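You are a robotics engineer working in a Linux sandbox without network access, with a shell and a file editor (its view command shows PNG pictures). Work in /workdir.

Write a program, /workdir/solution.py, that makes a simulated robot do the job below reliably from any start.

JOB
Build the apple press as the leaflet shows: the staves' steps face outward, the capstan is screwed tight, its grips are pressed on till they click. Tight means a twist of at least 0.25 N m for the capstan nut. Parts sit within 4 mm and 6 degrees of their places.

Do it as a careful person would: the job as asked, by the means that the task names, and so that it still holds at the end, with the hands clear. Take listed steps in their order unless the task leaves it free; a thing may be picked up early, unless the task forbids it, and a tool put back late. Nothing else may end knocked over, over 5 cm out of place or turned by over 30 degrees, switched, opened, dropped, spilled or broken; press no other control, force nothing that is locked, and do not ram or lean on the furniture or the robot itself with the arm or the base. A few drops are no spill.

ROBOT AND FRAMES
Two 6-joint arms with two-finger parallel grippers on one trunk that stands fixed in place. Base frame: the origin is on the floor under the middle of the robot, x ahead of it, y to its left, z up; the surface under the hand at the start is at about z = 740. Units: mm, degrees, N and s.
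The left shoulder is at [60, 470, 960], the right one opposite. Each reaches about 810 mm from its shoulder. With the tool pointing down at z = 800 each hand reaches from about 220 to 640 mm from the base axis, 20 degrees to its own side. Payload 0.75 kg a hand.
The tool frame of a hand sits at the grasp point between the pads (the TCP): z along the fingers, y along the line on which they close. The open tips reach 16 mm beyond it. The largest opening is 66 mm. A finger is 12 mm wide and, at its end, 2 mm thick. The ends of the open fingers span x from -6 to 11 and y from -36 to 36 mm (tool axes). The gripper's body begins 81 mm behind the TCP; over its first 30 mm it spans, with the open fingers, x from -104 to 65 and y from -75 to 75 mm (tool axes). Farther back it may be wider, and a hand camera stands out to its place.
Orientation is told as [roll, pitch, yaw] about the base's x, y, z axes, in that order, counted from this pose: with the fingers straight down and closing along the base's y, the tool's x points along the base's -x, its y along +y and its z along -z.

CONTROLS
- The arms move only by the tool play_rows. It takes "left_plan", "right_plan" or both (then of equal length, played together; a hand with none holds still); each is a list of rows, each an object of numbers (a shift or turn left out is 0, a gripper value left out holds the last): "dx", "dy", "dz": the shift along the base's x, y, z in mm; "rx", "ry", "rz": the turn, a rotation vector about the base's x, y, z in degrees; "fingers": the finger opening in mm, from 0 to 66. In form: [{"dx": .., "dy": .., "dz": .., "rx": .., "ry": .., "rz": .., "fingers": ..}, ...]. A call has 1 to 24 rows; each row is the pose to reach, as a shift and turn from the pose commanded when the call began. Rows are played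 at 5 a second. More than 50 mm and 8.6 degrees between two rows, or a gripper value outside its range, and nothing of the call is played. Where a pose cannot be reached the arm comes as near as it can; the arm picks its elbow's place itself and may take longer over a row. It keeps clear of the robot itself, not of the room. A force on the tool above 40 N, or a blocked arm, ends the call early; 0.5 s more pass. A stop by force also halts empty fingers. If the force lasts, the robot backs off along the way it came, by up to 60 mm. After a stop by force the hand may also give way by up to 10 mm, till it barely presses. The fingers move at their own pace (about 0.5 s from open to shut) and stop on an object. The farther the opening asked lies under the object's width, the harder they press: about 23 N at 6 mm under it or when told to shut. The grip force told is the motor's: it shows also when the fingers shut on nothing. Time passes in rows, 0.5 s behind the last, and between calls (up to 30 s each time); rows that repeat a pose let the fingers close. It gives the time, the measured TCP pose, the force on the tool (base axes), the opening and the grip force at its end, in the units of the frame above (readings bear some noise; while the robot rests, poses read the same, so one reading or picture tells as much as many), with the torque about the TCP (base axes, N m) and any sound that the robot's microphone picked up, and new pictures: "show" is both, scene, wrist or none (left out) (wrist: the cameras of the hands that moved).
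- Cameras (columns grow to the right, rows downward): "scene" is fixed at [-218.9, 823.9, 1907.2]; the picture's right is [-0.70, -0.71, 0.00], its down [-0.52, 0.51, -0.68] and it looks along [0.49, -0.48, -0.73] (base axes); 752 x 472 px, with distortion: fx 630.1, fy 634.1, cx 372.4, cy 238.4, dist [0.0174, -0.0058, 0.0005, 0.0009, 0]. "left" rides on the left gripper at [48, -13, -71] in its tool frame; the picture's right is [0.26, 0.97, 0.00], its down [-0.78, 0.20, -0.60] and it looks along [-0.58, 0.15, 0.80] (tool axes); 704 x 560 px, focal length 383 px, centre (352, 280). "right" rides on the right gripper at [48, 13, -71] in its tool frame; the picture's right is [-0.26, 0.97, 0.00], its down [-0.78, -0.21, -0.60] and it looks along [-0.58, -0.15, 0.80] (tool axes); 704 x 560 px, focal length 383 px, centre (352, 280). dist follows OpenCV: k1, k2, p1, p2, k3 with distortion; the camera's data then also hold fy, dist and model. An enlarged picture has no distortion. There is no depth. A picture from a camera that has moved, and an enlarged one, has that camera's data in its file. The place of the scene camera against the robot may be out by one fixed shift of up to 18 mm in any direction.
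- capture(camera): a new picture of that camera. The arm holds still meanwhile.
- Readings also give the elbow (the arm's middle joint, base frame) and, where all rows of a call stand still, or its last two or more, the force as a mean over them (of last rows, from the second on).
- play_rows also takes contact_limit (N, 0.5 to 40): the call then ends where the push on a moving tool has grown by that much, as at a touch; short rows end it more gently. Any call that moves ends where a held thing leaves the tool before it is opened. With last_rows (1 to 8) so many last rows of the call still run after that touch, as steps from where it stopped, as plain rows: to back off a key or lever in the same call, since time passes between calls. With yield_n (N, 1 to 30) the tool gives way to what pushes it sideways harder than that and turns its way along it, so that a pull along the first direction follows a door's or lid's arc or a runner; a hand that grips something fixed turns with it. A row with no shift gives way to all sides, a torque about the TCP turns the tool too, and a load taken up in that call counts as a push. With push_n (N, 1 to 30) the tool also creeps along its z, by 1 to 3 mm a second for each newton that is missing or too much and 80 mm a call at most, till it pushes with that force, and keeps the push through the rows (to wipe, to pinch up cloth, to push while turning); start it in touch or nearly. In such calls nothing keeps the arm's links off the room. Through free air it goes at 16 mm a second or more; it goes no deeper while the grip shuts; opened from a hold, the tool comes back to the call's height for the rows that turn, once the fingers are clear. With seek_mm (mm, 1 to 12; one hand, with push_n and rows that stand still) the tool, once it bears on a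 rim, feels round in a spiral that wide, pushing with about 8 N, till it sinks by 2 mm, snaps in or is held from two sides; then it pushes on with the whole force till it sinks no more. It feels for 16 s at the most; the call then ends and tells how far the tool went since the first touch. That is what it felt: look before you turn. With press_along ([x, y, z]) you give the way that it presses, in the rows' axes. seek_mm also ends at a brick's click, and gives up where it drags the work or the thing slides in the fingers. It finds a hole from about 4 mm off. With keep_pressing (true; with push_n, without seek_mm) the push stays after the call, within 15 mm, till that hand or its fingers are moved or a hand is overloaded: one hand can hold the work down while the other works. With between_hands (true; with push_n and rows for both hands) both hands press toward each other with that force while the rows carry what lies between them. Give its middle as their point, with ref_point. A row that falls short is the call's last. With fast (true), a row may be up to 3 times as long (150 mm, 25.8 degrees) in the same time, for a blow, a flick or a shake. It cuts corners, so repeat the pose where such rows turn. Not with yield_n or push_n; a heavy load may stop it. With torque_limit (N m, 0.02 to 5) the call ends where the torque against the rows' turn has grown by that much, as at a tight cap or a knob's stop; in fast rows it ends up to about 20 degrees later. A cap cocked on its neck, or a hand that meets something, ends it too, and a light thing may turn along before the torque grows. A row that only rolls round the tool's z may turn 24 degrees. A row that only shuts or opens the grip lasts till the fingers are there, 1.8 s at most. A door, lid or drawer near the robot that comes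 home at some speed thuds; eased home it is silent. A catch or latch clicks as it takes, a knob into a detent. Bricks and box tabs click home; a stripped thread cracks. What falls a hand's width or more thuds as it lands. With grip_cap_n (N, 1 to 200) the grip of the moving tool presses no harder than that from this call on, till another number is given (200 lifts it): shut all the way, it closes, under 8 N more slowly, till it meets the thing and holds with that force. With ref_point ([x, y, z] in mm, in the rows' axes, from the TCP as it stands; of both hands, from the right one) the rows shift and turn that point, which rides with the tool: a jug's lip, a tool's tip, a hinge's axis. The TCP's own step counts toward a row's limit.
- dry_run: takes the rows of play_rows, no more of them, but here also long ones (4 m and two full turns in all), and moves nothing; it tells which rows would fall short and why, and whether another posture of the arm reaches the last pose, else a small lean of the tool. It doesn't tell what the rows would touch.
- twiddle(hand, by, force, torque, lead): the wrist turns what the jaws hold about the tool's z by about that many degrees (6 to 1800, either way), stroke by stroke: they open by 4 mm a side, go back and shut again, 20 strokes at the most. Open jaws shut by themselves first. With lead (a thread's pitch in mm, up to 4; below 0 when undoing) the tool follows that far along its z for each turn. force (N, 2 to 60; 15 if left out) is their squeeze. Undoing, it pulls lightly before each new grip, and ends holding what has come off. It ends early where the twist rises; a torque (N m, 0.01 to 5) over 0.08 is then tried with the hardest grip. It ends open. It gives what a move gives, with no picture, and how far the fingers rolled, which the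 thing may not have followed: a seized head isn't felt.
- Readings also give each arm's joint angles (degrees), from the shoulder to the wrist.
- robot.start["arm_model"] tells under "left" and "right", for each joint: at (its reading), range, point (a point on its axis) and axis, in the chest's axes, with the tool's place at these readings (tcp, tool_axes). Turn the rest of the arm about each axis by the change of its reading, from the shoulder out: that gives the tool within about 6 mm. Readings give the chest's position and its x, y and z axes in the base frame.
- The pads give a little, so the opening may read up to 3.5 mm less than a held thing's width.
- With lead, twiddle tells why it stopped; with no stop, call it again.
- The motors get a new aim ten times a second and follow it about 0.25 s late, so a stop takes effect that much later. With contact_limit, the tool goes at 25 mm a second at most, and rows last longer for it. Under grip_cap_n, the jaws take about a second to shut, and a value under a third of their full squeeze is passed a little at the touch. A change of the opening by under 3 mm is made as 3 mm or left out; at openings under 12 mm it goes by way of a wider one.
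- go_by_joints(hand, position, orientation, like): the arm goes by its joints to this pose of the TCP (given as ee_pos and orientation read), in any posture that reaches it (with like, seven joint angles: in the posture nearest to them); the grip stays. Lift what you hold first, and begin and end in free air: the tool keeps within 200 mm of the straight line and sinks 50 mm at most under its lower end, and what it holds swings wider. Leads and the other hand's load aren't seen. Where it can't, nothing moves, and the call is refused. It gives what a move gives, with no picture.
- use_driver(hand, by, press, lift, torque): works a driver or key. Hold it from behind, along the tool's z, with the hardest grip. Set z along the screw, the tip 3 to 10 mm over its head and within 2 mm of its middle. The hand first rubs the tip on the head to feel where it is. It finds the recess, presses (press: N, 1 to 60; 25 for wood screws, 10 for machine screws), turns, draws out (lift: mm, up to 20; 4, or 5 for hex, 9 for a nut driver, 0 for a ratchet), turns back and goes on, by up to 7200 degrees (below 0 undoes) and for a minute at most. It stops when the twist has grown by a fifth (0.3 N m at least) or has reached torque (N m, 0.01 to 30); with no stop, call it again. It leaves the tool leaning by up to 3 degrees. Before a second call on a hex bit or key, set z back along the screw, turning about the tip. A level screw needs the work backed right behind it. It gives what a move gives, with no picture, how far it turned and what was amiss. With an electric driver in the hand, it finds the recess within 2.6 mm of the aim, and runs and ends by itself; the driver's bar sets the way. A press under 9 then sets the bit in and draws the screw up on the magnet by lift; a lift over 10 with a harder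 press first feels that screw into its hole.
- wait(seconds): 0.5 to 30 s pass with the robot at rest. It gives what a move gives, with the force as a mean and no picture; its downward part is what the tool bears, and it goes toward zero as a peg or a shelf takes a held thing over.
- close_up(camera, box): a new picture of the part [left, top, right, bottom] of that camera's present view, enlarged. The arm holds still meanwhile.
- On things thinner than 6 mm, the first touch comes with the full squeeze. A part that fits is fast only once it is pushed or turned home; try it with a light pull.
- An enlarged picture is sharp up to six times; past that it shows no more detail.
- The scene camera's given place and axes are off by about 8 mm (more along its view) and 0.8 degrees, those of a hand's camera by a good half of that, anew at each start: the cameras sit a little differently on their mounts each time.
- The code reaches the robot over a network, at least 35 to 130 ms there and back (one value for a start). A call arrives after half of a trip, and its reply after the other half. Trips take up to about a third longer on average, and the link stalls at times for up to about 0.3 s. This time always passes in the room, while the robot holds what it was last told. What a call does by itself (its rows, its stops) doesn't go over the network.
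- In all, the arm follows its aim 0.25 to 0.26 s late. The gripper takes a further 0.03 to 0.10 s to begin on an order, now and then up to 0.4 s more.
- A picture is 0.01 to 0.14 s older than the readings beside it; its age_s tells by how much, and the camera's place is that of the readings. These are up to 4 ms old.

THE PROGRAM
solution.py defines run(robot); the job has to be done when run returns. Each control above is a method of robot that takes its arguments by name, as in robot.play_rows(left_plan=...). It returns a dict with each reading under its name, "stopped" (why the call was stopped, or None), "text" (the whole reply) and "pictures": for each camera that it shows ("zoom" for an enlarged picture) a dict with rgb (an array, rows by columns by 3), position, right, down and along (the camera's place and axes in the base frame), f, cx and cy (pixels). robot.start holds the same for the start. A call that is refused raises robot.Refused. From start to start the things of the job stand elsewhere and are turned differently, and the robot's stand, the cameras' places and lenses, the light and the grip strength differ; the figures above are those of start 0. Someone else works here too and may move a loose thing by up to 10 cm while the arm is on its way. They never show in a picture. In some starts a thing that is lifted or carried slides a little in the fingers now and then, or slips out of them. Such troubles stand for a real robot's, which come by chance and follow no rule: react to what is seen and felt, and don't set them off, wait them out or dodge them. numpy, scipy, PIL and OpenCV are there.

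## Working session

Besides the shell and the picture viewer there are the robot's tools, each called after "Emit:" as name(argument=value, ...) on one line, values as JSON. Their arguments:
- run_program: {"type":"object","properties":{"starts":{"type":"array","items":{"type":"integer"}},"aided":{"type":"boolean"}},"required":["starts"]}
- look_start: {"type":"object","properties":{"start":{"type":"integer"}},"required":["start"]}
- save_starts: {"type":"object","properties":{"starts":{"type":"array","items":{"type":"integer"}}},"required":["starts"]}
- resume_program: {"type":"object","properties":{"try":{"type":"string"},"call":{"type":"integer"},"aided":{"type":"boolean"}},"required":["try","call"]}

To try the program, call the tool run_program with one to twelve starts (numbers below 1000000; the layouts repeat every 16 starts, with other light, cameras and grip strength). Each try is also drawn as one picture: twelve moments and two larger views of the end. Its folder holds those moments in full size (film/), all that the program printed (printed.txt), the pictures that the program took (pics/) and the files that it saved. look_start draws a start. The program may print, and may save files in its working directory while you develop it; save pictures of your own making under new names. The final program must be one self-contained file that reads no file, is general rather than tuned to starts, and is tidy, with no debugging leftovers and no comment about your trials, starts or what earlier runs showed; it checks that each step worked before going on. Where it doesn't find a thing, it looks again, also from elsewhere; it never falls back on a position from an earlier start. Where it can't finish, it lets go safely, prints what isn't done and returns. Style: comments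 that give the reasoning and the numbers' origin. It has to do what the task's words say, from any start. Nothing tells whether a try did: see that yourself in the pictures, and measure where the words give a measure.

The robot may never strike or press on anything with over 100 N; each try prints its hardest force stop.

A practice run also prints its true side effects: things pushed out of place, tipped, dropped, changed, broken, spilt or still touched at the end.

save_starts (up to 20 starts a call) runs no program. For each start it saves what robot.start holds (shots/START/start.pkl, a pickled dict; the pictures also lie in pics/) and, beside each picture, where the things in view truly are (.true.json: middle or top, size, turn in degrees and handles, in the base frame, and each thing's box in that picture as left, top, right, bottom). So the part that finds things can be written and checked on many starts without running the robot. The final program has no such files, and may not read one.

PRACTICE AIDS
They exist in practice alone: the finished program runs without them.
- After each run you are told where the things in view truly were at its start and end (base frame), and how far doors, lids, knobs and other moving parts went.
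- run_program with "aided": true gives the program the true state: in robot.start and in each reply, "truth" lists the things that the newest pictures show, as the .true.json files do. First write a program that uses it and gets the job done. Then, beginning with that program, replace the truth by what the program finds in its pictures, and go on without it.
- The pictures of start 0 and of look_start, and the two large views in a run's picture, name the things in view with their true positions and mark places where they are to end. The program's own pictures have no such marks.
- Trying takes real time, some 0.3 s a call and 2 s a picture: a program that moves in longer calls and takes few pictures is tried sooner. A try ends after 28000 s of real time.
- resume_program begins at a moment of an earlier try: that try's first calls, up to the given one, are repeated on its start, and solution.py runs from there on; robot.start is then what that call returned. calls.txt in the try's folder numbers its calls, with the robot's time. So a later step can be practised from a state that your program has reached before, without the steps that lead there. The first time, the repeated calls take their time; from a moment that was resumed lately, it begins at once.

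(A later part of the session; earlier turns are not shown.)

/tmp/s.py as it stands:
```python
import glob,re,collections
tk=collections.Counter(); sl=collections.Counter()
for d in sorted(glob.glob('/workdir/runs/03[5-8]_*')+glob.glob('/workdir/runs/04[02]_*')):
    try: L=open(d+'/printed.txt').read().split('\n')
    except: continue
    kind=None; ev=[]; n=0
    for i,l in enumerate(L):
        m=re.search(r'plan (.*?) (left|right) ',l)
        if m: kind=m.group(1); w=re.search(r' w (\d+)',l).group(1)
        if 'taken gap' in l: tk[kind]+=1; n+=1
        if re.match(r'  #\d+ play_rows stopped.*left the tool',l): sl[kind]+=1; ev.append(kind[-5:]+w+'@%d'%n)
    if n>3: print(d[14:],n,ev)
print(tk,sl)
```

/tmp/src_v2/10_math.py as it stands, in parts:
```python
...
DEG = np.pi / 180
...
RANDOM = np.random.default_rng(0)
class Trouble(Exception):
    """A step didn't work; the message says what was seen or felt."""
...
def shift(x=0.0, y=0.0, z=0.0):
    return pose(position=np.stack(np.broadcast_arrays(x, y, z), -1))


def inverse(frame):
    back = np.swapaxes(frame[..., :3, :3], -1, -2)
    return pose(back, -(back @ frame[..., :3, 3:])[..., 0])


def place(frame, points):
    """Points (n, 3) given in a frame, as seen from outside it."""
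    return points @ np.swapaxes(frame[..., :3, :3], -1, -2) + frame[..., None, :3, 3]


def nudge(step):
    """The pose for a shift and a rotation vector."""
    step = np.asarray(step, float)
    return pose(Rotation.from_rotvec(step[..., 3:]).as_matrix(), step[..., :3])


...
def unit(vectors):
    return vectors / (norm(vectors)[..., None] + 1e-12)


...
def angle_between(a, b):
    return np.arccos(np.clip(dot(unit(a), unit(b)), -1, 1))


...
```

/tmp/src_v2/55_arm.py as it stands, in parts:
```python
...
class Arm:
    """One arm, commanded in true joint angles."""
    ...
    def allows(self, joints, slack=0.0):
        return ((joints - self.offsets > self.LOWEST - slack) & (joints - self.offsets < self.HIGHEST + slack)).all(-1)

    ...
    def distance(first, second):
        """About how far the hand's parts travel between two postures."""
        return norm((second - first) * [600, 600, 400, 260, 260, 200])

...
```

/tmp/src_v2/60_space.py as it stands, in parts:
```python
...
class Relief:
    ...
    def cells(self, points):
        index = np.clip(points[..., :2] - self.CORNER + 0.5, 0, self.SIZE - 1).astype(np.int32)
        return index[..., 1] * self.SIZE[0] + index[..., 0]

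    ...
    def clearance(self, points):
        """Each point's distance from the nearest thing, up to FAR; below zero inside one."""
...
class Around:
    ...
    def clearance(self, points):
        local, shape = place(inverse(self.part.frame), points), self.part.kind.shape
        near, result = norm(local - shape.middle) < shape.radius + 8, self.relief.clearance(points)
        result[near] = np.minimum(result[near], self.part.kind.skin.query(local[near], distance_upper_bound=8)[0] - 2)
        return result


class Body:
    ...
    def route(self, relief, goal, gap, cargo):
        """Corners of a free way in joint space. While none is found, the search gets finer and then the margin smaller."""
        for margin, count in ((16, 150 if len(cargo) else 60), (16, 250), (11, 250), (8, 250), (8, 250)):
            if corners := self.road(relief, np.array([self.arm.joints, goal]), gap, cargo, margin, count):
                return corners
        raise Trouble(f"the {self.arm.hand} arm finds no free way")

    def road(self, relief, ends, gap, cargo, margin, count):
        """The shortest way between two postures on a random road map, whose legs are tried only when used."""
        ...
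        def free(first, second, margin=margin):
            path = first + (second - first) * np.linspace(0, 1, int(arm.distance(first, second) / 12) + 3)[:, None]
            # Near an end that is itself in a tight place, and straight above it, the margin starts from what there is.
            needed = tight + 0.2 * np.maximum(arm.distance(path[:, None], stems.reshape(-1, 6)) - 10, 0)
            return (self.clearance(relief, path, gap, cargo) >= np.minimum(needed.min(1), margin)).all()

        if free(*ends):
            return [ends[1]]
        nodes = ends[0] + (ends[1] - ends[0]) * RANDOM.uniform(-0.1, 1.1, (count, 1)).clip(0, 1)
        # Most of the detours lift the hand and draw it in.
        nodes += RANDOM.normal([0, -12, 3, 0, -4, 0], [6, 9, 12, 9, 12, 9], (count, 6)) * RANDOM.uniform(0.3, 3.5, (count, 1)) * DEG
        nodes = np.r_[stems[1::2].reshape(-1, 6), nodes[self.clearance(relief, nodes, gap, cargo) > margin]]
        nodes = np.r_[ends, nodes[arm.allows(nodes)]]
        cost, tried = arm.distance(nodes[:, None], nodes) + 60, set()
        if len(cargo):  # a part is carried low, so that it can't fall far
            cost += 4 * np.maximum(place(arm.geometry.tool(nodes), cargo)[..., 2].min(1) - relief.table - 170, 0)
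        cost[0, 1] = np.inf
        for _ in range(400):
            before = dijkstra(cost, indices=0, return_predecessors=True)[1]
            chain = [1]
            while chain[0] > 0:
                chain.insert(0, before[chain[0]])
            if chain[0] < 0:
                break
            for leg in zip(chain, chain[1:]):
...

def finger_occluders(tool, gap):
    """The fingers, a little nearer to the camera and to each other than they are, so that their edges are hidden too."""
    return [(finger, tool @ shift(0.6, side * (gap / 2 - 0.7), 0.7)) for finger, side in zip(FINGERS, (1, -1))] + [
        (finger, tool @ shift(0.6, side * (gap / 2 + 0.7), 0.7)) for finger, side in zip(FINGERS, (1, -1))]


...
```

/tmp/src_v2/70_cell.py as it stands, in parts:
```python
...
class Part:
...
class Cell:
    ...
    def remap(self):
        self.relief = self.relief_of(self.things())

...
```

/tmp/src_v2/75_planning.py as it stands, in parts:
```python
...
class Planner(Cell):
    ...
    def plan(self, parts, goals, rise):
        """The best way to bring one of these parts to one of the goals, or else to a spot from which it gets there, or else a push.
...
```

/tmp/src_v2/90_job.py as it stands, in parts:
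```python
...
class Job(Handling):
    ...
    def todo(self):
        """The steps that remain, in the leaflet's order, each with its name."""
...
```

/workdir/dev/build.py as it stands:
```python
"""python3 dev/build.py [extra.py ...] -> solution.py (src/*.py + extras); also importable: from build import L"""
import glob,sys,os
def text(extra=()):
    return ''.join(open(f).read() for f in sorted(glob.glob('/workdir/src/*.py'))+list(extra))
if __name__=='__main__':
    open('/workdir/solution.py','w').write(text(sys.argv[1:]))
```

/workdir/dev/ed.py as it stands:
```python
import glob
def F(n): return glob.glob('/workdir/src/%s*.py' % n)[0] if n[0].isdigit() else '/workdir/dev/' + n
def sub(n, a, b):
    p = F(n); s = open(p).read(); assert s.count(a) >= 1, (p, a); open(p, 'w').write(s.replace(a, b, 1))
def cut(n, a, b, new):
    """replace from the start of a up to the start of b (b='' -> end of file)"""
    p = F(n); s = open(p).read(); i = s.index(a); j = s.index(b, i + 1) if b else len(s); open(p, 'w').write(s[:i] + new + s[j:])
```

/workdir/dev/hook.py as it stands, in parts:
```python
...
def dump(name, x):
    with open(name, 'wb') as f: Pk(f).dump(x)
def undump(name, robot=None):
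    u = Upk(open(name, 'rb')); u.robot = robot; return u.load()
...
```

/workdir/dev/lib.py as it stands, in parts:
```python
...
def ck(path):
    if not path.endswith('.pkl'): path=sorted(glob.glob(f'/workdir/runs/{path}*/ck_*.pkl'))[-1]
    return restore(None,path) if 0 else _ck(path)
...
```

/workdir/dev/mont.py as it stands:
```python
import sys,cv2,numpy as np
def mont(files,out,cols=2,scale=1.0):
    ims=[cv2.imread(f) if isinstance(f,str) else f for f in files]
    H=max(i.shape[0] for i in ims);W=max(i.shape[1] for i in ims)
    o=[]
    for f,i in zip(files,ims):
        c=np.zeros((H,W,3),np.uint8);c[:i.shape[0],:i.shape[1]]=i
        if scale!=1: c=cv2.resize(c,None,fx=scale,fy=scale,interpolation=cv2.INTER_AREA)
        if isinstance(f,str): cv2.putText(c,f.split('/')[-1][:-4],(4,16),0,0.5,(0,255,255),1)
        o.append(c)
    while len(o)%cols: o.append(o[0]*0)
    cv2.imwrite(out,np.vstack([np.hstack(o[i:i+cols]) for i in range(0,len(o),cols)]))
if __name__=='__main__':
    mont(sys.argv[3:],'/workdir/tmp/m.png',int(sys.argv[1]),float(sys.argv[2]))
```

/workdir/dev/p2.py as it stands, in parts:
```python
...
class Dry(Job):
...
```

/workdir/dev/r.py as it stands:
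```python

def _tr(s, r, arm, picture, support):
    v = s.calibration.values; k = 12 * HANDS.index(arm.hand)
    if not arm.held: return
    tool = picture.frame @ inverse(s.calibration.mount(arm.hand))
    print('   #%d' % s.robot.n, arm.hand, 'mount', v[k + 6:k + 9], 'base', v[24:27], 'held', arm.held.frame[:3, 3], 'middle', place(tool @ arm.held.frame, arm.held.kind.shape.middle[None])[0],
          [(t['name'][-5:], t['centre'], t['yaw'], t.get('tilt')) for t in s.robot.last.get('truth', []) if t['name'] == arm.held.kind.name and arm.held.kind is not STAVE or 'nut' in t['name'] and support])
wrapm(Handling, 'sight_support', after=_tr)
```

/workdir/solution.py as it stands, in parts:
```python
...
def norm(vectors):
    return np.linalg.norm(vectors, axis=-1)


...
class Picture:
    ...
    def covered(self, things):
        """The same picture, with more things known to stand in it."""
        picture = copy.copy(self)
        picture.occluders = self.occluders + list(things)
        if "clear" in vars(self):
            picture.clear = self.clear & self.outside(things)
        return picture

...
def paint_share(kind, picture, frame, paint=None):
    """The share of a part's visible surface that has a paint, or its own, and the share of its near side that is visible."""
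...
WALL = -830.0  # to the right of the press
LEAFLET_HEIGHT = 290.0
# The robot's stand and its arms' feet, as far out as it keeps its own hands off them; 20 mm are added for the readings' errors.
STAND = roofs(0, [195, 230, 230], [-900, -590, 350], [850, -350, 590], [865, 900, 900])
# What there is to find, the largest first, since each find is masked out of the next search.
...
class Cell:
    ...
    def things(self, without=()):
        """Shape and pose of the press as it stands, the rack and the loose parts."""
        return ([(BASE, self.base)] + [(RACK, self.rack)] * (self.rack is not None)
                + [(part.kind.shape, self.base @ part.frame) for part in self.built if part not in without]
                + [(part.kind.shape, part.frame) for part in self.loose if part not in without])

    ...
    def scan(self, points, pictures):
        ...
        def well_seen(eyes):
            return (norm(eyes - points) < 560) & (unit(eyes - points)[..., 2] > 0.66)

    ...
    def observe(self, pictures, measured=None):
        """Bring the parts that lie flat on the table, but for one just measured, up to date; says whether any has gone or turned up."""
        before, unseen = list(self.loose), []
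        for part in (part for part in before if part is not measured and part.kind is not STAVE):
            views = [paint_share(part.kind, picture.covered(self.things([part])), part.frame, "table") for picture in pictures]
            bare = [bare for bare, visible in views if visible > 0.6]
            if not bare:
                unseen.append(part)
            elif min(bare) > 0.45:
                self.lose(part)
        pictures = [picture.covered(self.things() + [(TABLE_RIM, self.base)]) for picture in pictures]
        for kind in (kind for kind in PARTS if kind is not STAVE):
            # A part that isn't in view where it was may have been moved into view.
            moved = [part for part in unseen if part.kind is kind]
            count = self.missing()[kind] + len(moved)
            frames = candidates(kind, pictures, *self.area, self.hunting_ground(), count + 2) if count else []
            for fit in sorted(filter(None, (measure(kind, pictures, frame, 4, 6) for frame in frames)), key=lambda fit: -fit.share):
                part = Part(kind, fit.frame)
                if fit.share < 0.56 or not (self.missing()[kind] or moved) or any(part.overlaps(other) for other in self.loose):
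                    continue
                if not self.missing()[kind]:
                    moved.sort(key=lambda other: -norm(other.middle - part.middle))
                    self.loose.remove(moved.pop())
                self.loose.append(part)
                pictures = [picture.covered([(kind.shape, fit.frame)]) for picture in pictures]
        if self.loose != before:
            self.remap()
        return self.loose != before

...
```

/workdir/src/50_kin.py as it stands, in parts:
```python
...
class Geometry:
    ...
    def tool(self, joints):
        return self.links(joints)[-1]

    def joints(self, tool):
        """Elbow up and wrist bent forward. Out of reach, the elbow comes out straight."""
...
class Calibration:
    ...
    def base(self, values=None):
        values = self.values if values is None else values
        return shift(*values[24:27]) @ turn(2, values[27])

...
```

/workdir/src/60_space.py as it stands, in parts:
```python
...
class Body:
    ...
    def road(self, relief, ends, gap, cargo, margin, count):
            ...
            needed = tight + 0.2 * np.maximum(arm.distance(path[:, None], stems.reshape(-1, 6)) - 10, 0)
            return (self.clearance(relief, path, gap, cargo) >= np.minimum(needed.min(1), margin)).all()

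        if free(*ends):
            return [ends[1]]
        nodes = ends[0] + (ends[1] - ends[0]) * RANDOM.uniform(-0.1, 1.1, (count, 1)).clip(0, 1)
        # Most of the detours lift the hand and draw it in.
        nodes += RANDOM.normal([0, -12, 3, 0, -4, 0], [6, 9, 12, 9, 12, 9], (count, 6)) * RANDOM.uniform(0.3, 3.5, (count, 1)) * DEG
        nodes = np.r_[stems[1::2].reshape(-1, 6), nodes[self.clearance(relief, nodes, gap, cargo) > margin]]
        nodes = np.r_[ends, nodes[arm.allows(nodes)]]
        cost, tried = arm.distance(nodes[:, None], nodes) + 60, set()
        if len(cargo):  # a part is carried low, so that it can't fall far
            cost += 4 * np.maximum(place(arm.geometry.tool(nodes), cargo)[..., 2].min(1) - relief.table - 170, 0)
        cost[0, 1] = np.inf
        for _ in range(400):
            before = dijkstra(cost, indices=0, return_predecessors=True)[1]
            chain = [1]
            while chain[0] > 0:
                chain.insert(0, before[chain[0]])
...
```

```bash
cd /workdir && cat > dev/rt2.py <<'E'
"""collect carry cases -> tmp/carries.pkl"""
from p2 import *
Arm.joints=property(lambda s:s.q); Arm.gap=property(lambda s:s.g)
CASES=[]
class R(Dry):
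    def take(s,plan):
        Dry.take(s,plan); a=plan.arm; a.g=plan.width; a.q=a.geometry.joints(shift(z=45)@plan.tool)
    def carry(s,arm,goal,up):
        q=arm.geometry.joints(shift(z=up)@goal@inverse(arm.held.frame))
        CASES.append((s.run,arm.hand,arm.q,q,arm.g,arm.held,[Part(p.kind,p.frame.copy()) for p in s.loose],[Part(p.kind,p.frame.copy()) for p in s.built]))
    def lay_down(s,arm,spot): s.carry(arm,spot,25); Dry.lay_down(s,arm,spot)
    def insert(s,plan,seats,entry,rest,support=None):
        s.carry(plan.arm,plan.goal,entry+17-rest); return Dry.insert(s,plan,seats,entry,rest,support)
    def shove(s,parts): raise Trouble('x')
    def poise(s,*a): raise Trouble('x')
for n in sys.argv[2:]:
    c=ck(sorted(glob.glob('/workdir/runs/%s/ck_*.pkl'%n))[0]); c.__class__=R; c.run=n; c.within_reach=True; c.centred=False; c.log=[]; c.heard=Counter(); c.tried=c.checked=False
    for a in c.arms.values(): a.q=a.readings; a.g=66
    try:
        while 1: c.todo()[0][1]()
    except (Trouble,IndexError) as e: print(n,e,len(CASES))
dump('/workdir/tmp/carries%s.pkl'%sys.argv[1],CASES)
E
cat > dev/rt3.py <<'E'
from lib import *
Arm.joints=property(lambda s:s.q); Arm.gap=property(lambda s:s.g)
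def tilt(arm,path):
    u=arm.geometry.tool(path)[:,2,:3]; return ((angle_between(u,u[0])+angle_between(u,u[-1])-angle_between(u[0],u[-1]))/2).max()/DEG
if len(sys.argv)>1: exec(open(sys.argv[1]).read())
ST=[];KS=[];cells={}
for run,hand,q0,q,g,held,loose,built in undump('/workdir/tmp/carriesa.pkl')+undump('/workdir/tmp/carriesb.pkl'):
    if run not in cells: cells={run:ck(sorted(glob.glob('/workdir/runs/%s/ck_*.pkl'%run))[0])}
    s=cells[run]; s.loose,s.built=loose,built; s.remap(); arm=s.arms[hand]; arm.q,arm.g,arm.held=q0,g,held
    cargo=place(held.frame,held.kind.points); t=time.time(); KS.append(held.kind.name)
    try: cs=[q0]+s.bodies[hand].route(s.relief,q,g,cargo)
    except Trouble: ST.append((np.nan,)*6); continue
    path=np.concatenate([a+(b-a)*np.linspace(0,1,20)[:,None] for a,b in zip(cs,cs[1:])]); P=place(arm.geometry.tool(path),cargo)
    ST.append((P[...,2].min(1).max()-s.table,P[...,0].mean(1).min()-(s.base[0,3]-260),sum(arm.distance(a,b) for a,b in zip(cs,cs[1:])),len(cs)-1,time.time()-t,tilt(arm,path)))
S=np.array(ST); print(len(S),'fail',np.isnan(S[:,0]).sum())
for name,v in zip(('peak','edge','length','legs','cpu','tilt'),S.T): print(name,np.nanpercentile(v,[0,10,50,75,90,100]).round(1))
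for k in sorted(set(KS)): print(k,np.nanpercentile(S[np.array(KS)==k,5],[25,50,75,90,100]).round())
print('direct tilt',np.percentile(S[S[:,3]==1,5],[50,75,90,100]).round(),(S[:,3]==1).sum())
E
export OMP_NUM_THREADS=1 OPENBLAS_NUM_THREADS=1
(dev/x rt2.py a 040_start48 040_start51 040_start56 040_start59 045_start85 042_start55 & dev/x rt2.py b 045_start90 045_start93 045_start95 042_start62 042_start52 045_start86; wait) 2>&1 | tail -20
```

```text
045_start90 x 20
045_start93 list index out of range 38
045_start95 x 55
042_start62 x 73
042_start52 list index out of range 77
045_start86 x 97
040_start48 x 20
040_start51 x 39
040_start56 no hand can get at the capstan grip 58
040_start59 x 62
045_start85 x 83
042_start55 x 103
```

```bash
cd /workdir && export OMP_NUM_THREADS=1 OPENBLAS_NUM_THREADS=1; time dev/x rt3.py
```

```text
200 fail 1
peak [ 51.6  91.  189.  196.  208.9 259.4]
edge [ 43.8  71.6 151.6 209.  260.  299.8]
length [ 203.6  372.4  683.9  883.3 1064.7 1378.3]
legs [2. 2. 2. 3. 3. 4.]
cpu [ 0.   0.   0.3  0.6  1.6 14.7]
tilt [ 0.   4.4 14.7 23.4 37.5 81.9]
basket hoop [ 8. 13. 17. 24. 27.]
capstan grip [ 5. 11. 17. 23. 27.]
capstan nut [ 5. 19. 27. 36. 40.]
pressing board [18. 24. 49. 78. 82.]
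spacer block [10. 13. 22. 32. 54.]
stave [ 8. 14. 23. 44. 65.]
strainer plate [16. 20. 25. 29. 51.]
thrust collar [ 4. 11. 17. 21. 74.]Traceback (most recent call last):
  File "/workdir/dev/rt3.py", line 18, in <module>
    print('direct tilt',np.percentile(S[S[:,3]==1,5],[50,75,90,100]).round(),(S[:,3]==1).sum())
                        ~~~~~~~~~~~~~^^^^^^^^^^^^^^^^^^^^^^^^^^^^^^^
    return _quantile_unchecked(
        a, q, axis, out, overwrite_input, method, keepdims, weights)
    return _ureduce(a,
                    func=_quantile_ureduce_func,
    ...<5 lines>...
                    overwrite_input=overwrite_input,
                    method=method)
    r = func(a, **kwargs)
    result = _quantile(arr,
                       quantiles=q,
    ...<2 lines>...
                       out=out,
                       weights=wgt)
    slices_having_nans = np.isnan(arr[-1, ...])
                                  ~~~^^^^^^^^^
IndexError: index -1 is out of bounds for axis 0 with size 0

real	2m45.549s
user	2m45.245s
sys	0m0.283s
```

```bash
cd /workdir && export OMP_NUM_THREADS=1 OPENBLAS_NUM_THREADS=1; sed -i '/direct tilt/d' dev/rt3.py && python3 - <<'E'
import sys; sys.path.insert(0,'/workdir/dev')
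from ed import *
cut('60',"        nodes = ends[0] + (ends[1] - ends[0]) * RANDOM","        cost[0, 1] = np.inf",'''        shares, ups = RANDOM.uniform(-0.1, 1.1, (count, 1)).clip(0, 1), arm.geometry.tool(ends)[:, 2, :3]
        # Most of the detours lift the hand and draw it in.
        nodes = (ends[0] + (ends[1] - ends[0]) * shares
                 + RANDOM.normal([0, -12, 3, 0, -4, 0], [6, 9, 12, 9, 12, 9], (count, 6)) * RANDOM.uniform(0.3, 3.5, (count, 1)) * DEG)
        if len(cargo):  # the same places once more, with the hand turned back so that the part doesn't tip
            tools = arm.geometry.tool(nodes)
            turns = np.cross(unit(ups[0] + (ups[1] - ups[0]) * shares), tools[:, 2, :3])
            nodes = np.r_[nodes, arm.geometry.joints(tools @ nudge(np.c_[0 * turns, turns]))]
        nodes = nodes[arm.allows(nodes)]
        nodes = np.r_[ends, stems[1::2].reshape(-1, 6), nodes[self.clearance(relief, nodes, gap, cargo) > margin]]
        cost, tried = arm.distance(nodes[:, None], nodes) + 60, set()
        if len(cargo):  # a part is carried low and level, so that if it slips it falls a short way and lands as it lay
            tools = arm.geometry.tool(nodes)
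            tips = (angle_between(tools[:, None, 2, :3], ups).sum(1) - angle_between(*ups)) / 2
            cost += 4 * np.maximum(place(tools, cargo)[..., 2].min(1) - relief.table - 170, 0) + 8 * np.maximum(tips / DEG - 15, 0)
''')
E
sed -n '/def road/,/return None/p' src/60_space.py; time dev/x rt3.py
```

```text
    def road(self, relief, ends, gap, cargo, margin, count):
        """The shortest way between two postures on a random road map, whose legs are tried only when used."""
        arm = self.arm
        stems = arm.geometry.joints(shift(z=np.arange(0, 221, 20))[:, None] @ arm.geometry.tool(ends))
        stems = np.where(arm.allows(stems)[..., None], stems, ends)
        tight = np.maximum.accumulate(self.clearance(relief, stems.reshape(-1, 6), gap, cargo).reshape(-1, 2)).ravel() - 1.5

        def free(first, second, margin=margin):
            path = first + (second - first) * np.linspace(0, 1, int(arm.distance(first, second) / 12) + 3)[:, None]
            # Near an end that is itself in a tight place, and straight above it, the margin starts from what there is.
            needed = tight + 0.2 * np.maximum(arm.distance(path[:, None], stems.reshape(-1, 6)) - 10, 0)
            return (self.clearance(relief, path, gap, cargo) >= np.minimum(needed.min(1), margin)).all()

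        if free(*ends):
            return [ends[1]]
        shares, ups = RANDOM.uniform(-0.1, 1.1, (count, 1)).clip(0, 1), arm.geometry.tool(ends)[:, 2, :3]
        # Most of the detours lift the hand and draw it in.
        nodes = (ends[0] + (ends[1] - ends[0]) * shares
                 + RANDOM.normal([0, -12, 3, 0, -4, 0], [6, 9, 12, 9, 12, 9], (count, 6)) * RANDOM.uniform(0.3, 3.5, (count, 1)) * DEG)
        if len(cargo):  # the same places once more, with the hand turned back so that the part doesn't tip
            tools = arm.geometry.tool(nodes)
            turns = np.cross(unit(ups[0] + (ups[1] - ups[0]) * shares), tools[:, 2, :3])
            nodes = np.r_[nodes, arm.geometry.joints(tools @ nudge(np.c_[0 * turns, turns]))]
        nodes = nodes[arm.allows(nodes)]
        nodes = np.r_[ends, stems[1::2].reshape(-1, 6), nodes[self.clearance(relief, nodes, gap, cargo) > margin]]
        cost, tried = arm.distance(nodes[:, None], nodes) + 60, set()
        if len(cargo):  # a part is carried low and level, so that if it slips it falls a short way and lands as it lay
            tools = arm.geometry.tool(nodes)
            tips = (angle_between(tools[:, None, 2, :3], ups).sum(1) - angle_between(*ups)) / 2
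            cost += 4 * np.maximum(place(tools, cargo)[..., 2].min(1) - relief.table - 170, 0) + 8 * np.maximum(tips / DEG - 15, 0)
        cost[0, 1] = np.inf
        for _ in range(400):
            before = dijkstra(cost, indices=0, return_predecessors=True)[1]
            chain = [1]
            while chain[0] > 0:
                chain.insert(0, before[chain[0]])
            if chain[0] < 0:
                break
            for leg in zip(chain, chain[1:]):
                if leg not in tried and not free(*nodes[list(leg)]):
                    cost[leg] = np.inf
                    break
                tried.add(leg)
            else:
                return list(nodes[chain[1:]])
        return None
200 fail 8
peak [ 52.6  93.6 187.  195.3 206.7 242.3]
edge [ 43.8  75.7 157.8 209.9 260.  260.1]
length [ 193.   379.   647.2  840.1 1003.5 1388.5]
legs [2. 2. 2. 3. 3. 4.]
cpu [ 0.   0.1  0.4  1.   2.1 26. ]
tilt [ 0.   0.8 10.3 17.1 28.5 74.2]
basket hoop [ 8. 12. 15. 16. 17.]
capstan grip [ 6. 11. 16. 19. 19.]
capstan nut [ 1.  8. 15. 22. 45.]
pressing board [15. 19. 37. 52. 74.]
spacer block [ 3. 10. 16. 25. 45.]
stave [ 2.  9. 17. 29. 61.]
strainer plate [ 5. 16. 24. 32. 46.]
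thrust collar [ 1.  7. 13. 24. 66.]
real	5m54.331s
user	5m53.907s
sys	0m0.315s
```

```bash
cd /workdir && export OMP_NUM_THREADS=1 OPENBLAS_NUM_THREADS=1; cat > /tmp/mk.py <<'E'
import re,sys
s=open('/workdir/src/60_space.py').read()
s=s[s.index('    def road('):s.index('def finger_occluders')]
def variant(name,*pairs):
    t=s
    for a,b in pairs:
        assert a in t,a; t=t.replace(a,b)
    open('/tmp/%s.py'%name,'w').write('class X:\n'+t+'\nBody.road=X.road\n')
variant('va',("                    cost[leg] = np.inf\n","                    cost[leg] = np.inf\n                    cost[:, [k for k in leg if k > 13]] += 25\n"))
variant('vb',("                    cost[leg] = np.inf\n","                    cost[leg] = np.inf\n                    cost[:, [k for k in leg if k > 13]] += 70\n"))
E
python3 /tmp/mk.py; (dev/x rt3.py /tmp/va.py > /tmp/va.out 2>&1 & dev/x rt3.py /tmp/vb.py > /tmp/vb.out 2>&1; wait); paste /tmp/va.out /tmp/vb.out
```

```text
200 fail 5	200 fail 4
peak [ 51.3  91.9 189.  199.2 209.3 270.3]	peak [ 51.3  92.5 189.  202.4 210.7 267. ]
edge [ 43.8  74.6 153.7 209.  260.  291.7]	edge [ 43.8  74.8 159.1 209.5 260.  260.1]
length [ 193.   376.3  675.3  879.1 1028.4 1515.3]	length [ 193.   374.2  681.7  912.4 1081.9 1437. ]
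legs [2. 2. 2. 2. 3. 4.]	legs [2. 2. 2. 2. 3. 4.]
cpu [ 0.   0.1  0.3  1.1  1.9 19.2]	cpu [ 0.   0.1  0.4  1.   2.2 23.4]
tilt [ 0.   0.4  9.6 15.9 29.8 74.9]	tilt [ 0.   0.4 10.  18.2 29.  78.3]
basket hoop [ 5. 10. 14. 22. 22.]	basket hoop [ 2.  8. 16. 19. 24.]
capstan grip [ 6. 11. 14. 18. 30.]	capstan grip [ 4.  7. 15. 20. 29.]
capstan nut [ 1.  3.  9. 33. 38.]	capstan nut [ 2.  8. 13. 26. 42.]
pressing board [11. 13. 38. 69. 75.]	pressing board [12. 18. 52. 66. 71.]
spacer block [ 7. 10. 14. 21. 50.]	spacer block [ 6. 13. 19. 24. 48.]
stave [ 2.  7. 16. 32. 70.]	stave [ 3. 10. 19. 30. 78.]
strainer plate [ 2.  9. 18. 28. 35.]	strainer plate [ 9. 11. 17. 22. 44.]
thrust collar [ 0.  7. 11. 22. 66.]	thrust collar [ 1.  4.  9. 24. 66.]
```

```bash
cd /workdir && export OMP_NUM_THREADS=1 OPENBLAS_NUM_THREADS=1; python3 - <<'E'
import sys; sys.path.insert(0,'/workdir/dev')
from ed import *
sub('rt3.py',"for run,hand,q0,q,g,held,loose,built in undump('/workdir/tmp/carriesa.pkl')+undump('/workdir/tmp/carriesb.pkl'):\n","""import os
ALL=undump('/workdir/tmp/carriesa.pkl')+undump('/workdir/tmp/carriesb.pkl')
def info():
    st=arm.geometry.joints(shift(z=np.arange(0,221,40))[:,None]@arm.geometry.tool(np.array([q0,q]))); cl=np.where(arm.allows(st),s.bodies[hand].clearance(s.relief,st.reshape(-1,6),g,cargo).reshape(-1,2),np.nan)
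    print(i,run,hand,held.kind.name,(q0/DEG).round(),(q/DEG).round(),cl.T.round().tolist(),np.round(ST[-1]))
for i in eval(os.environ.get('CASES','range(len(ALL))')):
    run,hand,q0,q,g,held,loose,built=ALL[i]
""")
sub('rt3.py',"ST.append((np.nan,)*6); continue","ST.append((np.nan,)*6); info(); continue")
sub('rt3.py',"S=np.array(ST)","    if os.environ.get('V') and (ST[-1][4]>3 or ST[-1][5]>45): info()\nS=np.array(ST)")
E
(CASES='range(100)' V=1 dev/x rt3.py /tmp/vb.py > /tmp/va.out 2>&1 & CASES='range(100,200)' V=1 dev/x rt3.py /tmp/vb.py > /tmp/vb.out 2>&1; wait); cat /tmp/va.out /tmp/vb.out | grep start | sed 's/\.0//g; s/  */ /g'
```

```text
1 040_start48 left pressing board [-68. 58. 56. 45. 25. 123.] [-21. 24. 90. -56. 60. -83.] [[13, 17, 17, 17, 17, 17], [17, 17, 17, 17, 17, 17]] [ 248. 148. 1283. 3. 2. 71.]
13 040_start48 left stave [ 11. -11. 137. -23. 60. 115.] [-49. 35. 65. 16. 68. -53.] [[17, 17, 17, 17, 17, 17], [8, 8, 14, 17, nan, nan]] [ 217. 77. 1234. 2. 18. 13.]
14 040_start48 left stave [-26. -9. 133. -0. 56. 65.] [-45. 37. 59. 0. 85. 1.] [[17, 17, 17, 17, 17, 17], [6, 6, 13, nan, nan, nan]] [189. 76. 916. 2. 10. 30.]
32 040_start51 left stave [ 11. -11. 137. -23. 60. 114.] [-48. 35. 63. 16. 68. -52.] [[17, 17, 17, 17, 17, 17], [8, 8, 14, 17, nan, nan]] [ 88. 70. 1359. 2. 21. 12.]
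33 040_start51 left stave [-25. -9. 132. 0. 56. 64.] [-44. 38. 57. 0. 86. 1.] [[17, 17, 17, 17, 17, 17], [6, 6, 13, nan, nan, nan]] [ 201. 48. 1007. 2. 6. 0.]
44 040_start56 right stave [ 56. 43. 67. 35. 41. 124.] [ 47. 34. 90. -34. 81. -47.] [[17, 17, 17, 17, 17, nan], [-5, 17, 17, 17, 17, 17]] [ 151. 67. 1016. 3. 0. 45.]
46 040_start56 left stave [ -56. 46. 68. 26. 110. -148.] [-44. 51. 49. 0. 30. -0.] [[17, nan, nan, nan, nan, nan], [8, 8, 14, nan, nan, nan]] [nan nan nan nan nan nan]
47 040_start56 left stave [-13. 29. 98. -62. 57. 114.] [-57. 57. 39. 17. 36. -22.] [[17, 17, 17, 17, 17, 17], [9, nan, nan, nan, nan, nan]] [ 174. 201. 1060. 3. 11. 13.]
68 045_start85 left stave [ 29. 35. 92. -59. 80. -52.] [-53. 60. 35. 57. 56. 106.] [[15, 17, 17, 17, 17, 17], [9, nan, nan, nan, nan, nan]] [ 219. 242. 1437. 3. 3. 78.]
72 045_start85 left stave [-23. 13. 116. -39. 46. -87.] [-66. 44. 67. 21. 45. 138.] [[17, 17, 17, 17, 17, 17], [-5, 17, 17, 17, 17, nan]] [ 125. 92. 1192. 2. 0. 48.]
84 042_start55 right pressing board [ 54. 39. 103. -42. 87. 152.] [ 50. 57. 36. 38. 37. -46.] [[14, 17, 17, 17, 17, 17], [17, nan, nan, nan, nan, nan]] [ 199. 131. 1127. 3. 4. 51.]
86 042_start55 right spacer block [ 29. 50. 64. -28. 47. -120.] [ 44. 47. 75. 36. 47. 100.] [[15, 17, 17, 17, 17, 17], [-5, 17, 17, 17, 17, 17]] [ 93. 184. 918. 3. 0. 48.]
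97 042_start55 left stave [ 9. -12. 138. -23. 59. 112.] [-47. 36. 62. 16. 69. -51.] [[17, 17, 17, 17, 17, 17], [6, 6, 13, 17, nan, nan]] [nan nan nan nan nan nan]
108 045_start90 right thrust collar [ 39. 61. 47. 24. 36. 144.] [ 65. 47. 82. -54. 44. -81.] [[15, 17, 17, 17, nan, nan], [-5, 17, 17, 17, 17, 17]] [ 105. 174. 1125. 3. 0. 66.]
116 045_start90 left stave [ 11. -10. 137. -23. 60. 114.] [-48. 36. 63. 16. 69. -52.] [[17, 17, 17, 17, 17, 17], [6, 6, 13, 17, nan, nan]] [ 258. 74. 1392. 2. 4. 17.]
128 045_start93 left stave [-61. 38. 85. 27. 111. 26.] [ -34. 58. 39. -59. 57. -102.] [[17, nan, nan, nan, nan, nan], [9, 17, nan, nan, nan, nan]] [nan nan nan nan nan nan]
142 045_start95 left pressing board [ -54. 55. 57. -36. 40. -121.] [-48. 30. 74. 37. 53. 115.] [[14, 17, 17, 17, 17, nan], [17, 17, 17, 17, 17, nan]] [ 249. 125. 1100. 3. 1. 67.]
147 045_start95 left stave [-37. 25. 106. 38. 85. 37.] [-20. 51. 50. -51. 68. -94.] [[17, 17, 17, 17, 17, 17], [8, 8, 14, nan, nan, nan]] [ 190. 119. 1092. 3. 2. 47.]
155 045_start95 right capstan nut [ -3. 38. 104. 105. 40. -137.] [ 58. 46. 55. -58. 44. 74.] [[15, 17, 17, 17, 17, 17], [17, 17, 17, nan, nan, nan]] [ 297. 260. 1335. 2. 4. 17.]
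159 042_start62 right pressing board [ 61. 41. 98. -37. 91. 153.] [ 50. 57. 35. 38. 37. -45.] [[14, 17, 17, 17, 17, nan], [17, nan, nan, nan, nan, nan]] [ 194. 89. 1201. 3. 4. 62.]
171 042_start62 left stave [ 12. -11. 138. -23. 60. 114.] [-48. 35. 65. 16. 68. -53.] [[17, 17, 17, 17, 17, 17], [6, 6, 13, 17, nan, nan]] [ 227. 71. 1330. 2. 3. 16.]
180 045_start86 right strainer plate [ 24. 35. 102. 33. 73. -144.] [ 55. 34. 70. -39. 58. 72.] [[12, 17, 17, 17, 17, 17], [17, 17, 17, 17, 17, nan]] [ 190. 114. 1023. 3. 1. 48.]
185 045_start86 left stave [-61. 38. 85. 27. 111. 26.] [ -34. 59. 37. -58. 58. -103.] [[17, nan, nan, nan, nan, nan], [9, nan, nan, nan, nan, nan]] [nan nan nan nan nan nan]
```

```bash
cd /workdir && export OMP_NUM_THREADS=1 OPENBLAS_NUM_THREADS=1; python3 - <<'E'
import sys; sys.path.insert(0,'/workdir/dev')
from ed import *
sub('60',"        stems = np.where(arm.allows(stems)[..., None], stems, ends)\n","""        for below, above in zip(stems, stems[1:]):  # where a hand can't rise straight any farther, the shoulder alone lifts it on
            above[:] = np.where(arm.allows(above)[:, None], above, below - np.array([0, 2, 0, 0, 0, 0]) * DEG)
""")
sub('60',"""        nodes = nodes[arm.allows(nodes)]
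        nodes = np.r_[ends, stems[1::2].reshape(-1, 6), nodes[self.clearance(relief, nodes, gap, cargo) > margin]]
""","""        nodes = np.r_[stems[1::2].reshape(-1, 6), nodes[self.clearance(relief, nodes, gap, cargo) > margin]]
        nodes = np.r_[ends, nodes[arm.allows(nodes)]]
""")
E
python3 /tmp/mk.py; (V=1 dev/x rt3.py > /tmp/va.out 2>&1 & V=1 dev/x rt3.py /tmp/va.py > /tmp/vb.out 2>&1; wait); cat /tmp/va.out /tmp/vb.out | grep start | sed 's/\.0//g; s/  */ /g; s/\[\[.*\]\]//'; paste <(grep -v start /tmp/va.out) <(grep -v start /tmp/vb.out)
```

```text
1 040_start48 left pressing board [-68. 58. 56. 45. 25. 123.] [-21. 24. 90. -56. 60. -83.]  [ 208. 152. 1372. 3. 2. 74.]
12 040_start48 left stave [ -9. -3. 130. -0. 53. 82.] [-44. 29. 76. 0. 76. 47.]  [ 92. 114. 709. 2. 3. 18.]
13 040_start48 left stave [ 11. -11. 137. -23. 60. 115.] [-49. 35. 65. 16. 68. -53.]  [ 190. 77. 1200. 3. 13. 15.]
32 040_start51 left stave [ 11. -11. 137. -23. 60. 114.] [-48. 35. 63. 16. 68. -52.]  [ 196. 70. 1263. 3. 3. 9.]
33 040_start51 left stave [-25. -9. 132. 0. 56. 64.] [-44. 38. 57. 0. 86. 1.]  [141. 70. 848. 2. 3. 12.]
68 045_start85 left stave [ 29. 35. 92. -59. 80. -52.] [-53. 60. 35. 57. 56. 106.]  [ 154. 242. 1375. 3. 0. 65.]
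69 045_start85 left stave [-22. 20. 104. -37. 50. -90.] [-68. 51. 54. 26. 58. 121.]  [ 151. 81. 1239. 3. 1. 47.]
72 045_start85 left stave [-23. 13. 116. -39. 46. -87.] [-66. 44. 67. 21. 45. 138.]  [ 160. 92. 1151. 2. 0. 50.]
84 042_start55 right pressing board [ 54. 39. 103. -42. 87. 152.] [ 50. 57. 36. 38. 37. -46.]  [ 216. 131. 1125. 3. 4. 58.]
86 042_start55 right spacer block [ 29. 50. 64. -28. 47. -120.] [ 44. 47. 75. 36. 47. 100.]  [ 92. 184. 960. 3. 0. 47.]
97 042_start55 left stave [ 9. -12. 138. -23. 59. 112.] [-47. 36. 62. 16. 69. -51.]  [ 209. 69. 1340. 3. 3. 29.]
108 045_start90 right thrust collar [ 39. 61. 47. 24. 36. 144.] [ 65. 47. 82. -54. 44. -81.]  [ 105. 174. 1063. 3. 0. 69.]
122 045_start90 left capstan grip [-62. 43. 78. 19. 31. 147.] [-11. 26. 87. -64. 68. 105.]  [207. 84. 974. 3. 10. 2.]
128 045_start93 left stave [-61. 38. 85. 27. 111. 26.] [ -34. 58. 39. -59. 57. -102.]  [ 181. 71. 1210. 3. 6. 46.]
142 045_start95 left pressing board [ -54. 55. 57. -36. 40. -121.] [-48. 30. 74. 37. 53. 115.]  [ 203. 125. 1003. 3. 0. 68.]
147 045_start95 left stave [-37. 25. 106. 38. 85. 37.] [-20. 51. 50. -51. 68. -94.]  [ 190. 119. 1226. 3. 2. 46.]
152 045_start95 left stave [ -3. 10. 124. -51. 56. -59.] [-52. 44. 59. 38. 57. 112.]  [ 148. 72. 1242. 3. 12. 44.]
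153 045_start95 left stave [ -1. -4. 130. -25. 56. 104.] [-44. 35. 63. -0. 61. 1.]  [ 109. 47. 1324. 2. 7. 13.]
159 042_start62 right pressing board [ 61. 41. 98. -37. 91. 153.] [ 50. 57. 35. 38. 37. -45.]  [ 209. 89. 1141. 3. 2. 52.]
185 045_start86 left stave [-61. 38. 85. 27. 111. 26.] [ -34. 59. 37. -58. 58. -103.]  [ 200. 73. 1233. 3. 3. 61.]
1 040_start48 left pressing board [-68. 58. 56. 45. 25. 123.] [-21. 24. 90. -56. 60. -83.]  [ 208. 152. 1381. 3. 2. 75.]
13 040_start48 left stave [ 11. -11. 137. -23. 60. 115.] [-49. 35. 65. 16. 68. -53.]  [ 260. 77. 1314. 2. 4. 12.]
32 040_start51 left stave [ 11. -11. 137. -23. 60. 114.] [-48. 35. 63. 16. 68. -52.]  [ 221. 70. 1327. 3. 4. 13.]
68 045_start85 left stave [ 29. 35. 92. -59. 80. -52.] [-53. 60. 35. 57. 56. 106.]  [ 160. 242. 1389. 3. 1. 66.]
72 045_start85 left stave [-23. 13. 116. -39. 46. -87.] [-66. 44. 67. 21. 45. 138.]  [ 106. 89. 1143. 2. 0. 48.]
84 042_start55 right pressing board [ 54. 39. 103. -42. 87. 152.] [ 50. 57. 36. 38. 37. -46.]  [ 189. 131. 1200. 3. 2. 49.]
86 042_start55 right spacer block [ 29. 50. 64. -28. 47. -120.] [ 44. 47. 75. 36. 47. 100.]  [110. 184. 921. 3. 0. 55.]
97 042_start55 left stave [ 9. -12. 138. -23. 59. 112.] [-47. 36. 62. 16. 69. -51.]  [ 266. 69. 1439. 2. 4. 12.]
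108 045_start90 right thrust collar [ 39. 61. 47. 24. 36. 144.] [ 65. 47. 82. -54. 44. -81.]  [ 105. 174. 1125. 3. 0. 66.]
116 045_start90 left stave [ 11. -10. 137. -23. 60. 114.] [-48. 36. 63. 16. 69. -52.]  [ 224. 74. 1352. 3. 4. 21.]
128 045_start93 left stave [-61. 38. 85. 27. 111. 26.] [ -34. 58. 39. -59. 57. -102.]  [ 181. 71. 1287. 3. 1. 60.]
142 045_start95 left pressing board [ -54. 55. 57. -36. 40. -121.] [-48. 30. 74. 37. 53. 115.]  [ 198. 125. 1131. 3. 1. 64.]
147 045_start95 left stave [-37. 25. 106. 38. 85. 37.] [-20. 51. 50. -51. 68. -94.]  [ 190. 119. 1118. 3. 2. 50.]
152 045_start95 left stave [ -3. 10. 124. -51. 56. -59.] [-52. 44. 59. 38. 57. 112.]  [ 209. 95. 1441. 3. 4. 26.]
171 042_start62 left stave [ 12. -11. 138. -23. 60. 114.] [-48. 35. 65. 16. 68. -53.]  [ 184. 71. 1202. 3. 3. 21.]
185 045_start86 left stave [-61. 38. 85. 27. 111. 26.] [ -34. 59. 37. -58. 58. -103.]  [ 252. 73. 1216. 3. 2. 54.]
200 fail 0	200 fail 0
peak [ 51.3  92.2 189.  195.  206.7 305.9]	peak [ 52.6  92.3 189.  203.4 210.7 289.4]
edge [ 43.8  72.7 153.  209.5 260.  303.5]	edge [ 43.8  72.7 153.7 208.7 260.  260.1]
length [ 193.   367.9  673.8  892.  1102.3 1375.1]	length [ 193.   379.1  702.1  900.7 1089.3 1440.9]
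legs [2. 2. 2. 3. 3. 4.]	legs [2. 2. 2. 3. 3. 4.]
cpu [ 0.1  0.1  0.3  0.7  1.7 12.7]	cpu [0.1 0.1 0.3 0.8 1.6 4.4]
tilt [ 0.   0.6 10.  18.5 31.6 74.2]	tilt [ 0.   0.8 10.4 16.7 29.  74.9]
basket hoop [ 9. 12. 17. 19. 20.]	basket hoop [ 2. 11. 15. 18. 20.]
capstan grip [ 2. 12. 14. 19. 36.]	capstan grip [ 4. 10. 15. 17. 28.]
capstan nut [ 1.  2. 14. 25. 29.]	capstan nut [ 2.  6. 18. 30. 32.]
pressing board [ 7. 15. 53. 67. 74.]	pressing board [11. 18. 46. 63. 75.]
spacer block [ 5. 12. 15. 26. 47.]	spacer block [ 8. 12. 17. 19. 55.]
stave [ 2.  9. 22. 33. 65.]	stave [ 3.  9. 18. 32. 66.]
strainer plate [ 5. 11. 16. 22. 32.]	strainer plate [ 4. 11. 13. 17. 42.]
thrust collar [ 0.  2.  9. 20. 69.]	thrust collar [ 1.  5.  9. 14. 66.]
```

```bash
cd /workdir && python3 - <<'E'
import sys; sys.path.insert(0,'/workdir/dev')
from ed import *
sub('70',"""            views = [paint_share(part.kind, picture.covered(self.things([part])), part.frame, "table") for picture in pictures]
""","""            views = [paint_share(part.kind, picture.covered(self.things([part])), part.frame, "table")
                     for picture in pictures if norm(picture.eye - part.middle) < SIGHT]
""")
sub('70',"(norm(eyes - points) < 560)","(norm(eyes - points) < SIGHT)")
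sub('70',"LEAFLET_HEIGHT = 290.0\n","LEAFLET_HEIGHT = 290.0\nSIGHT = 560.0  # from farther off, a small part is too few pixels wide to be told from the table\n")
E
echo "" > dev/r.py; python3 dev/build.py dev/hook.py dev/trace.py dev/r.py; python3 -c "import ast;ast.parse(open('/workdir/solution.py').read())"
```

```text
(no output)
```

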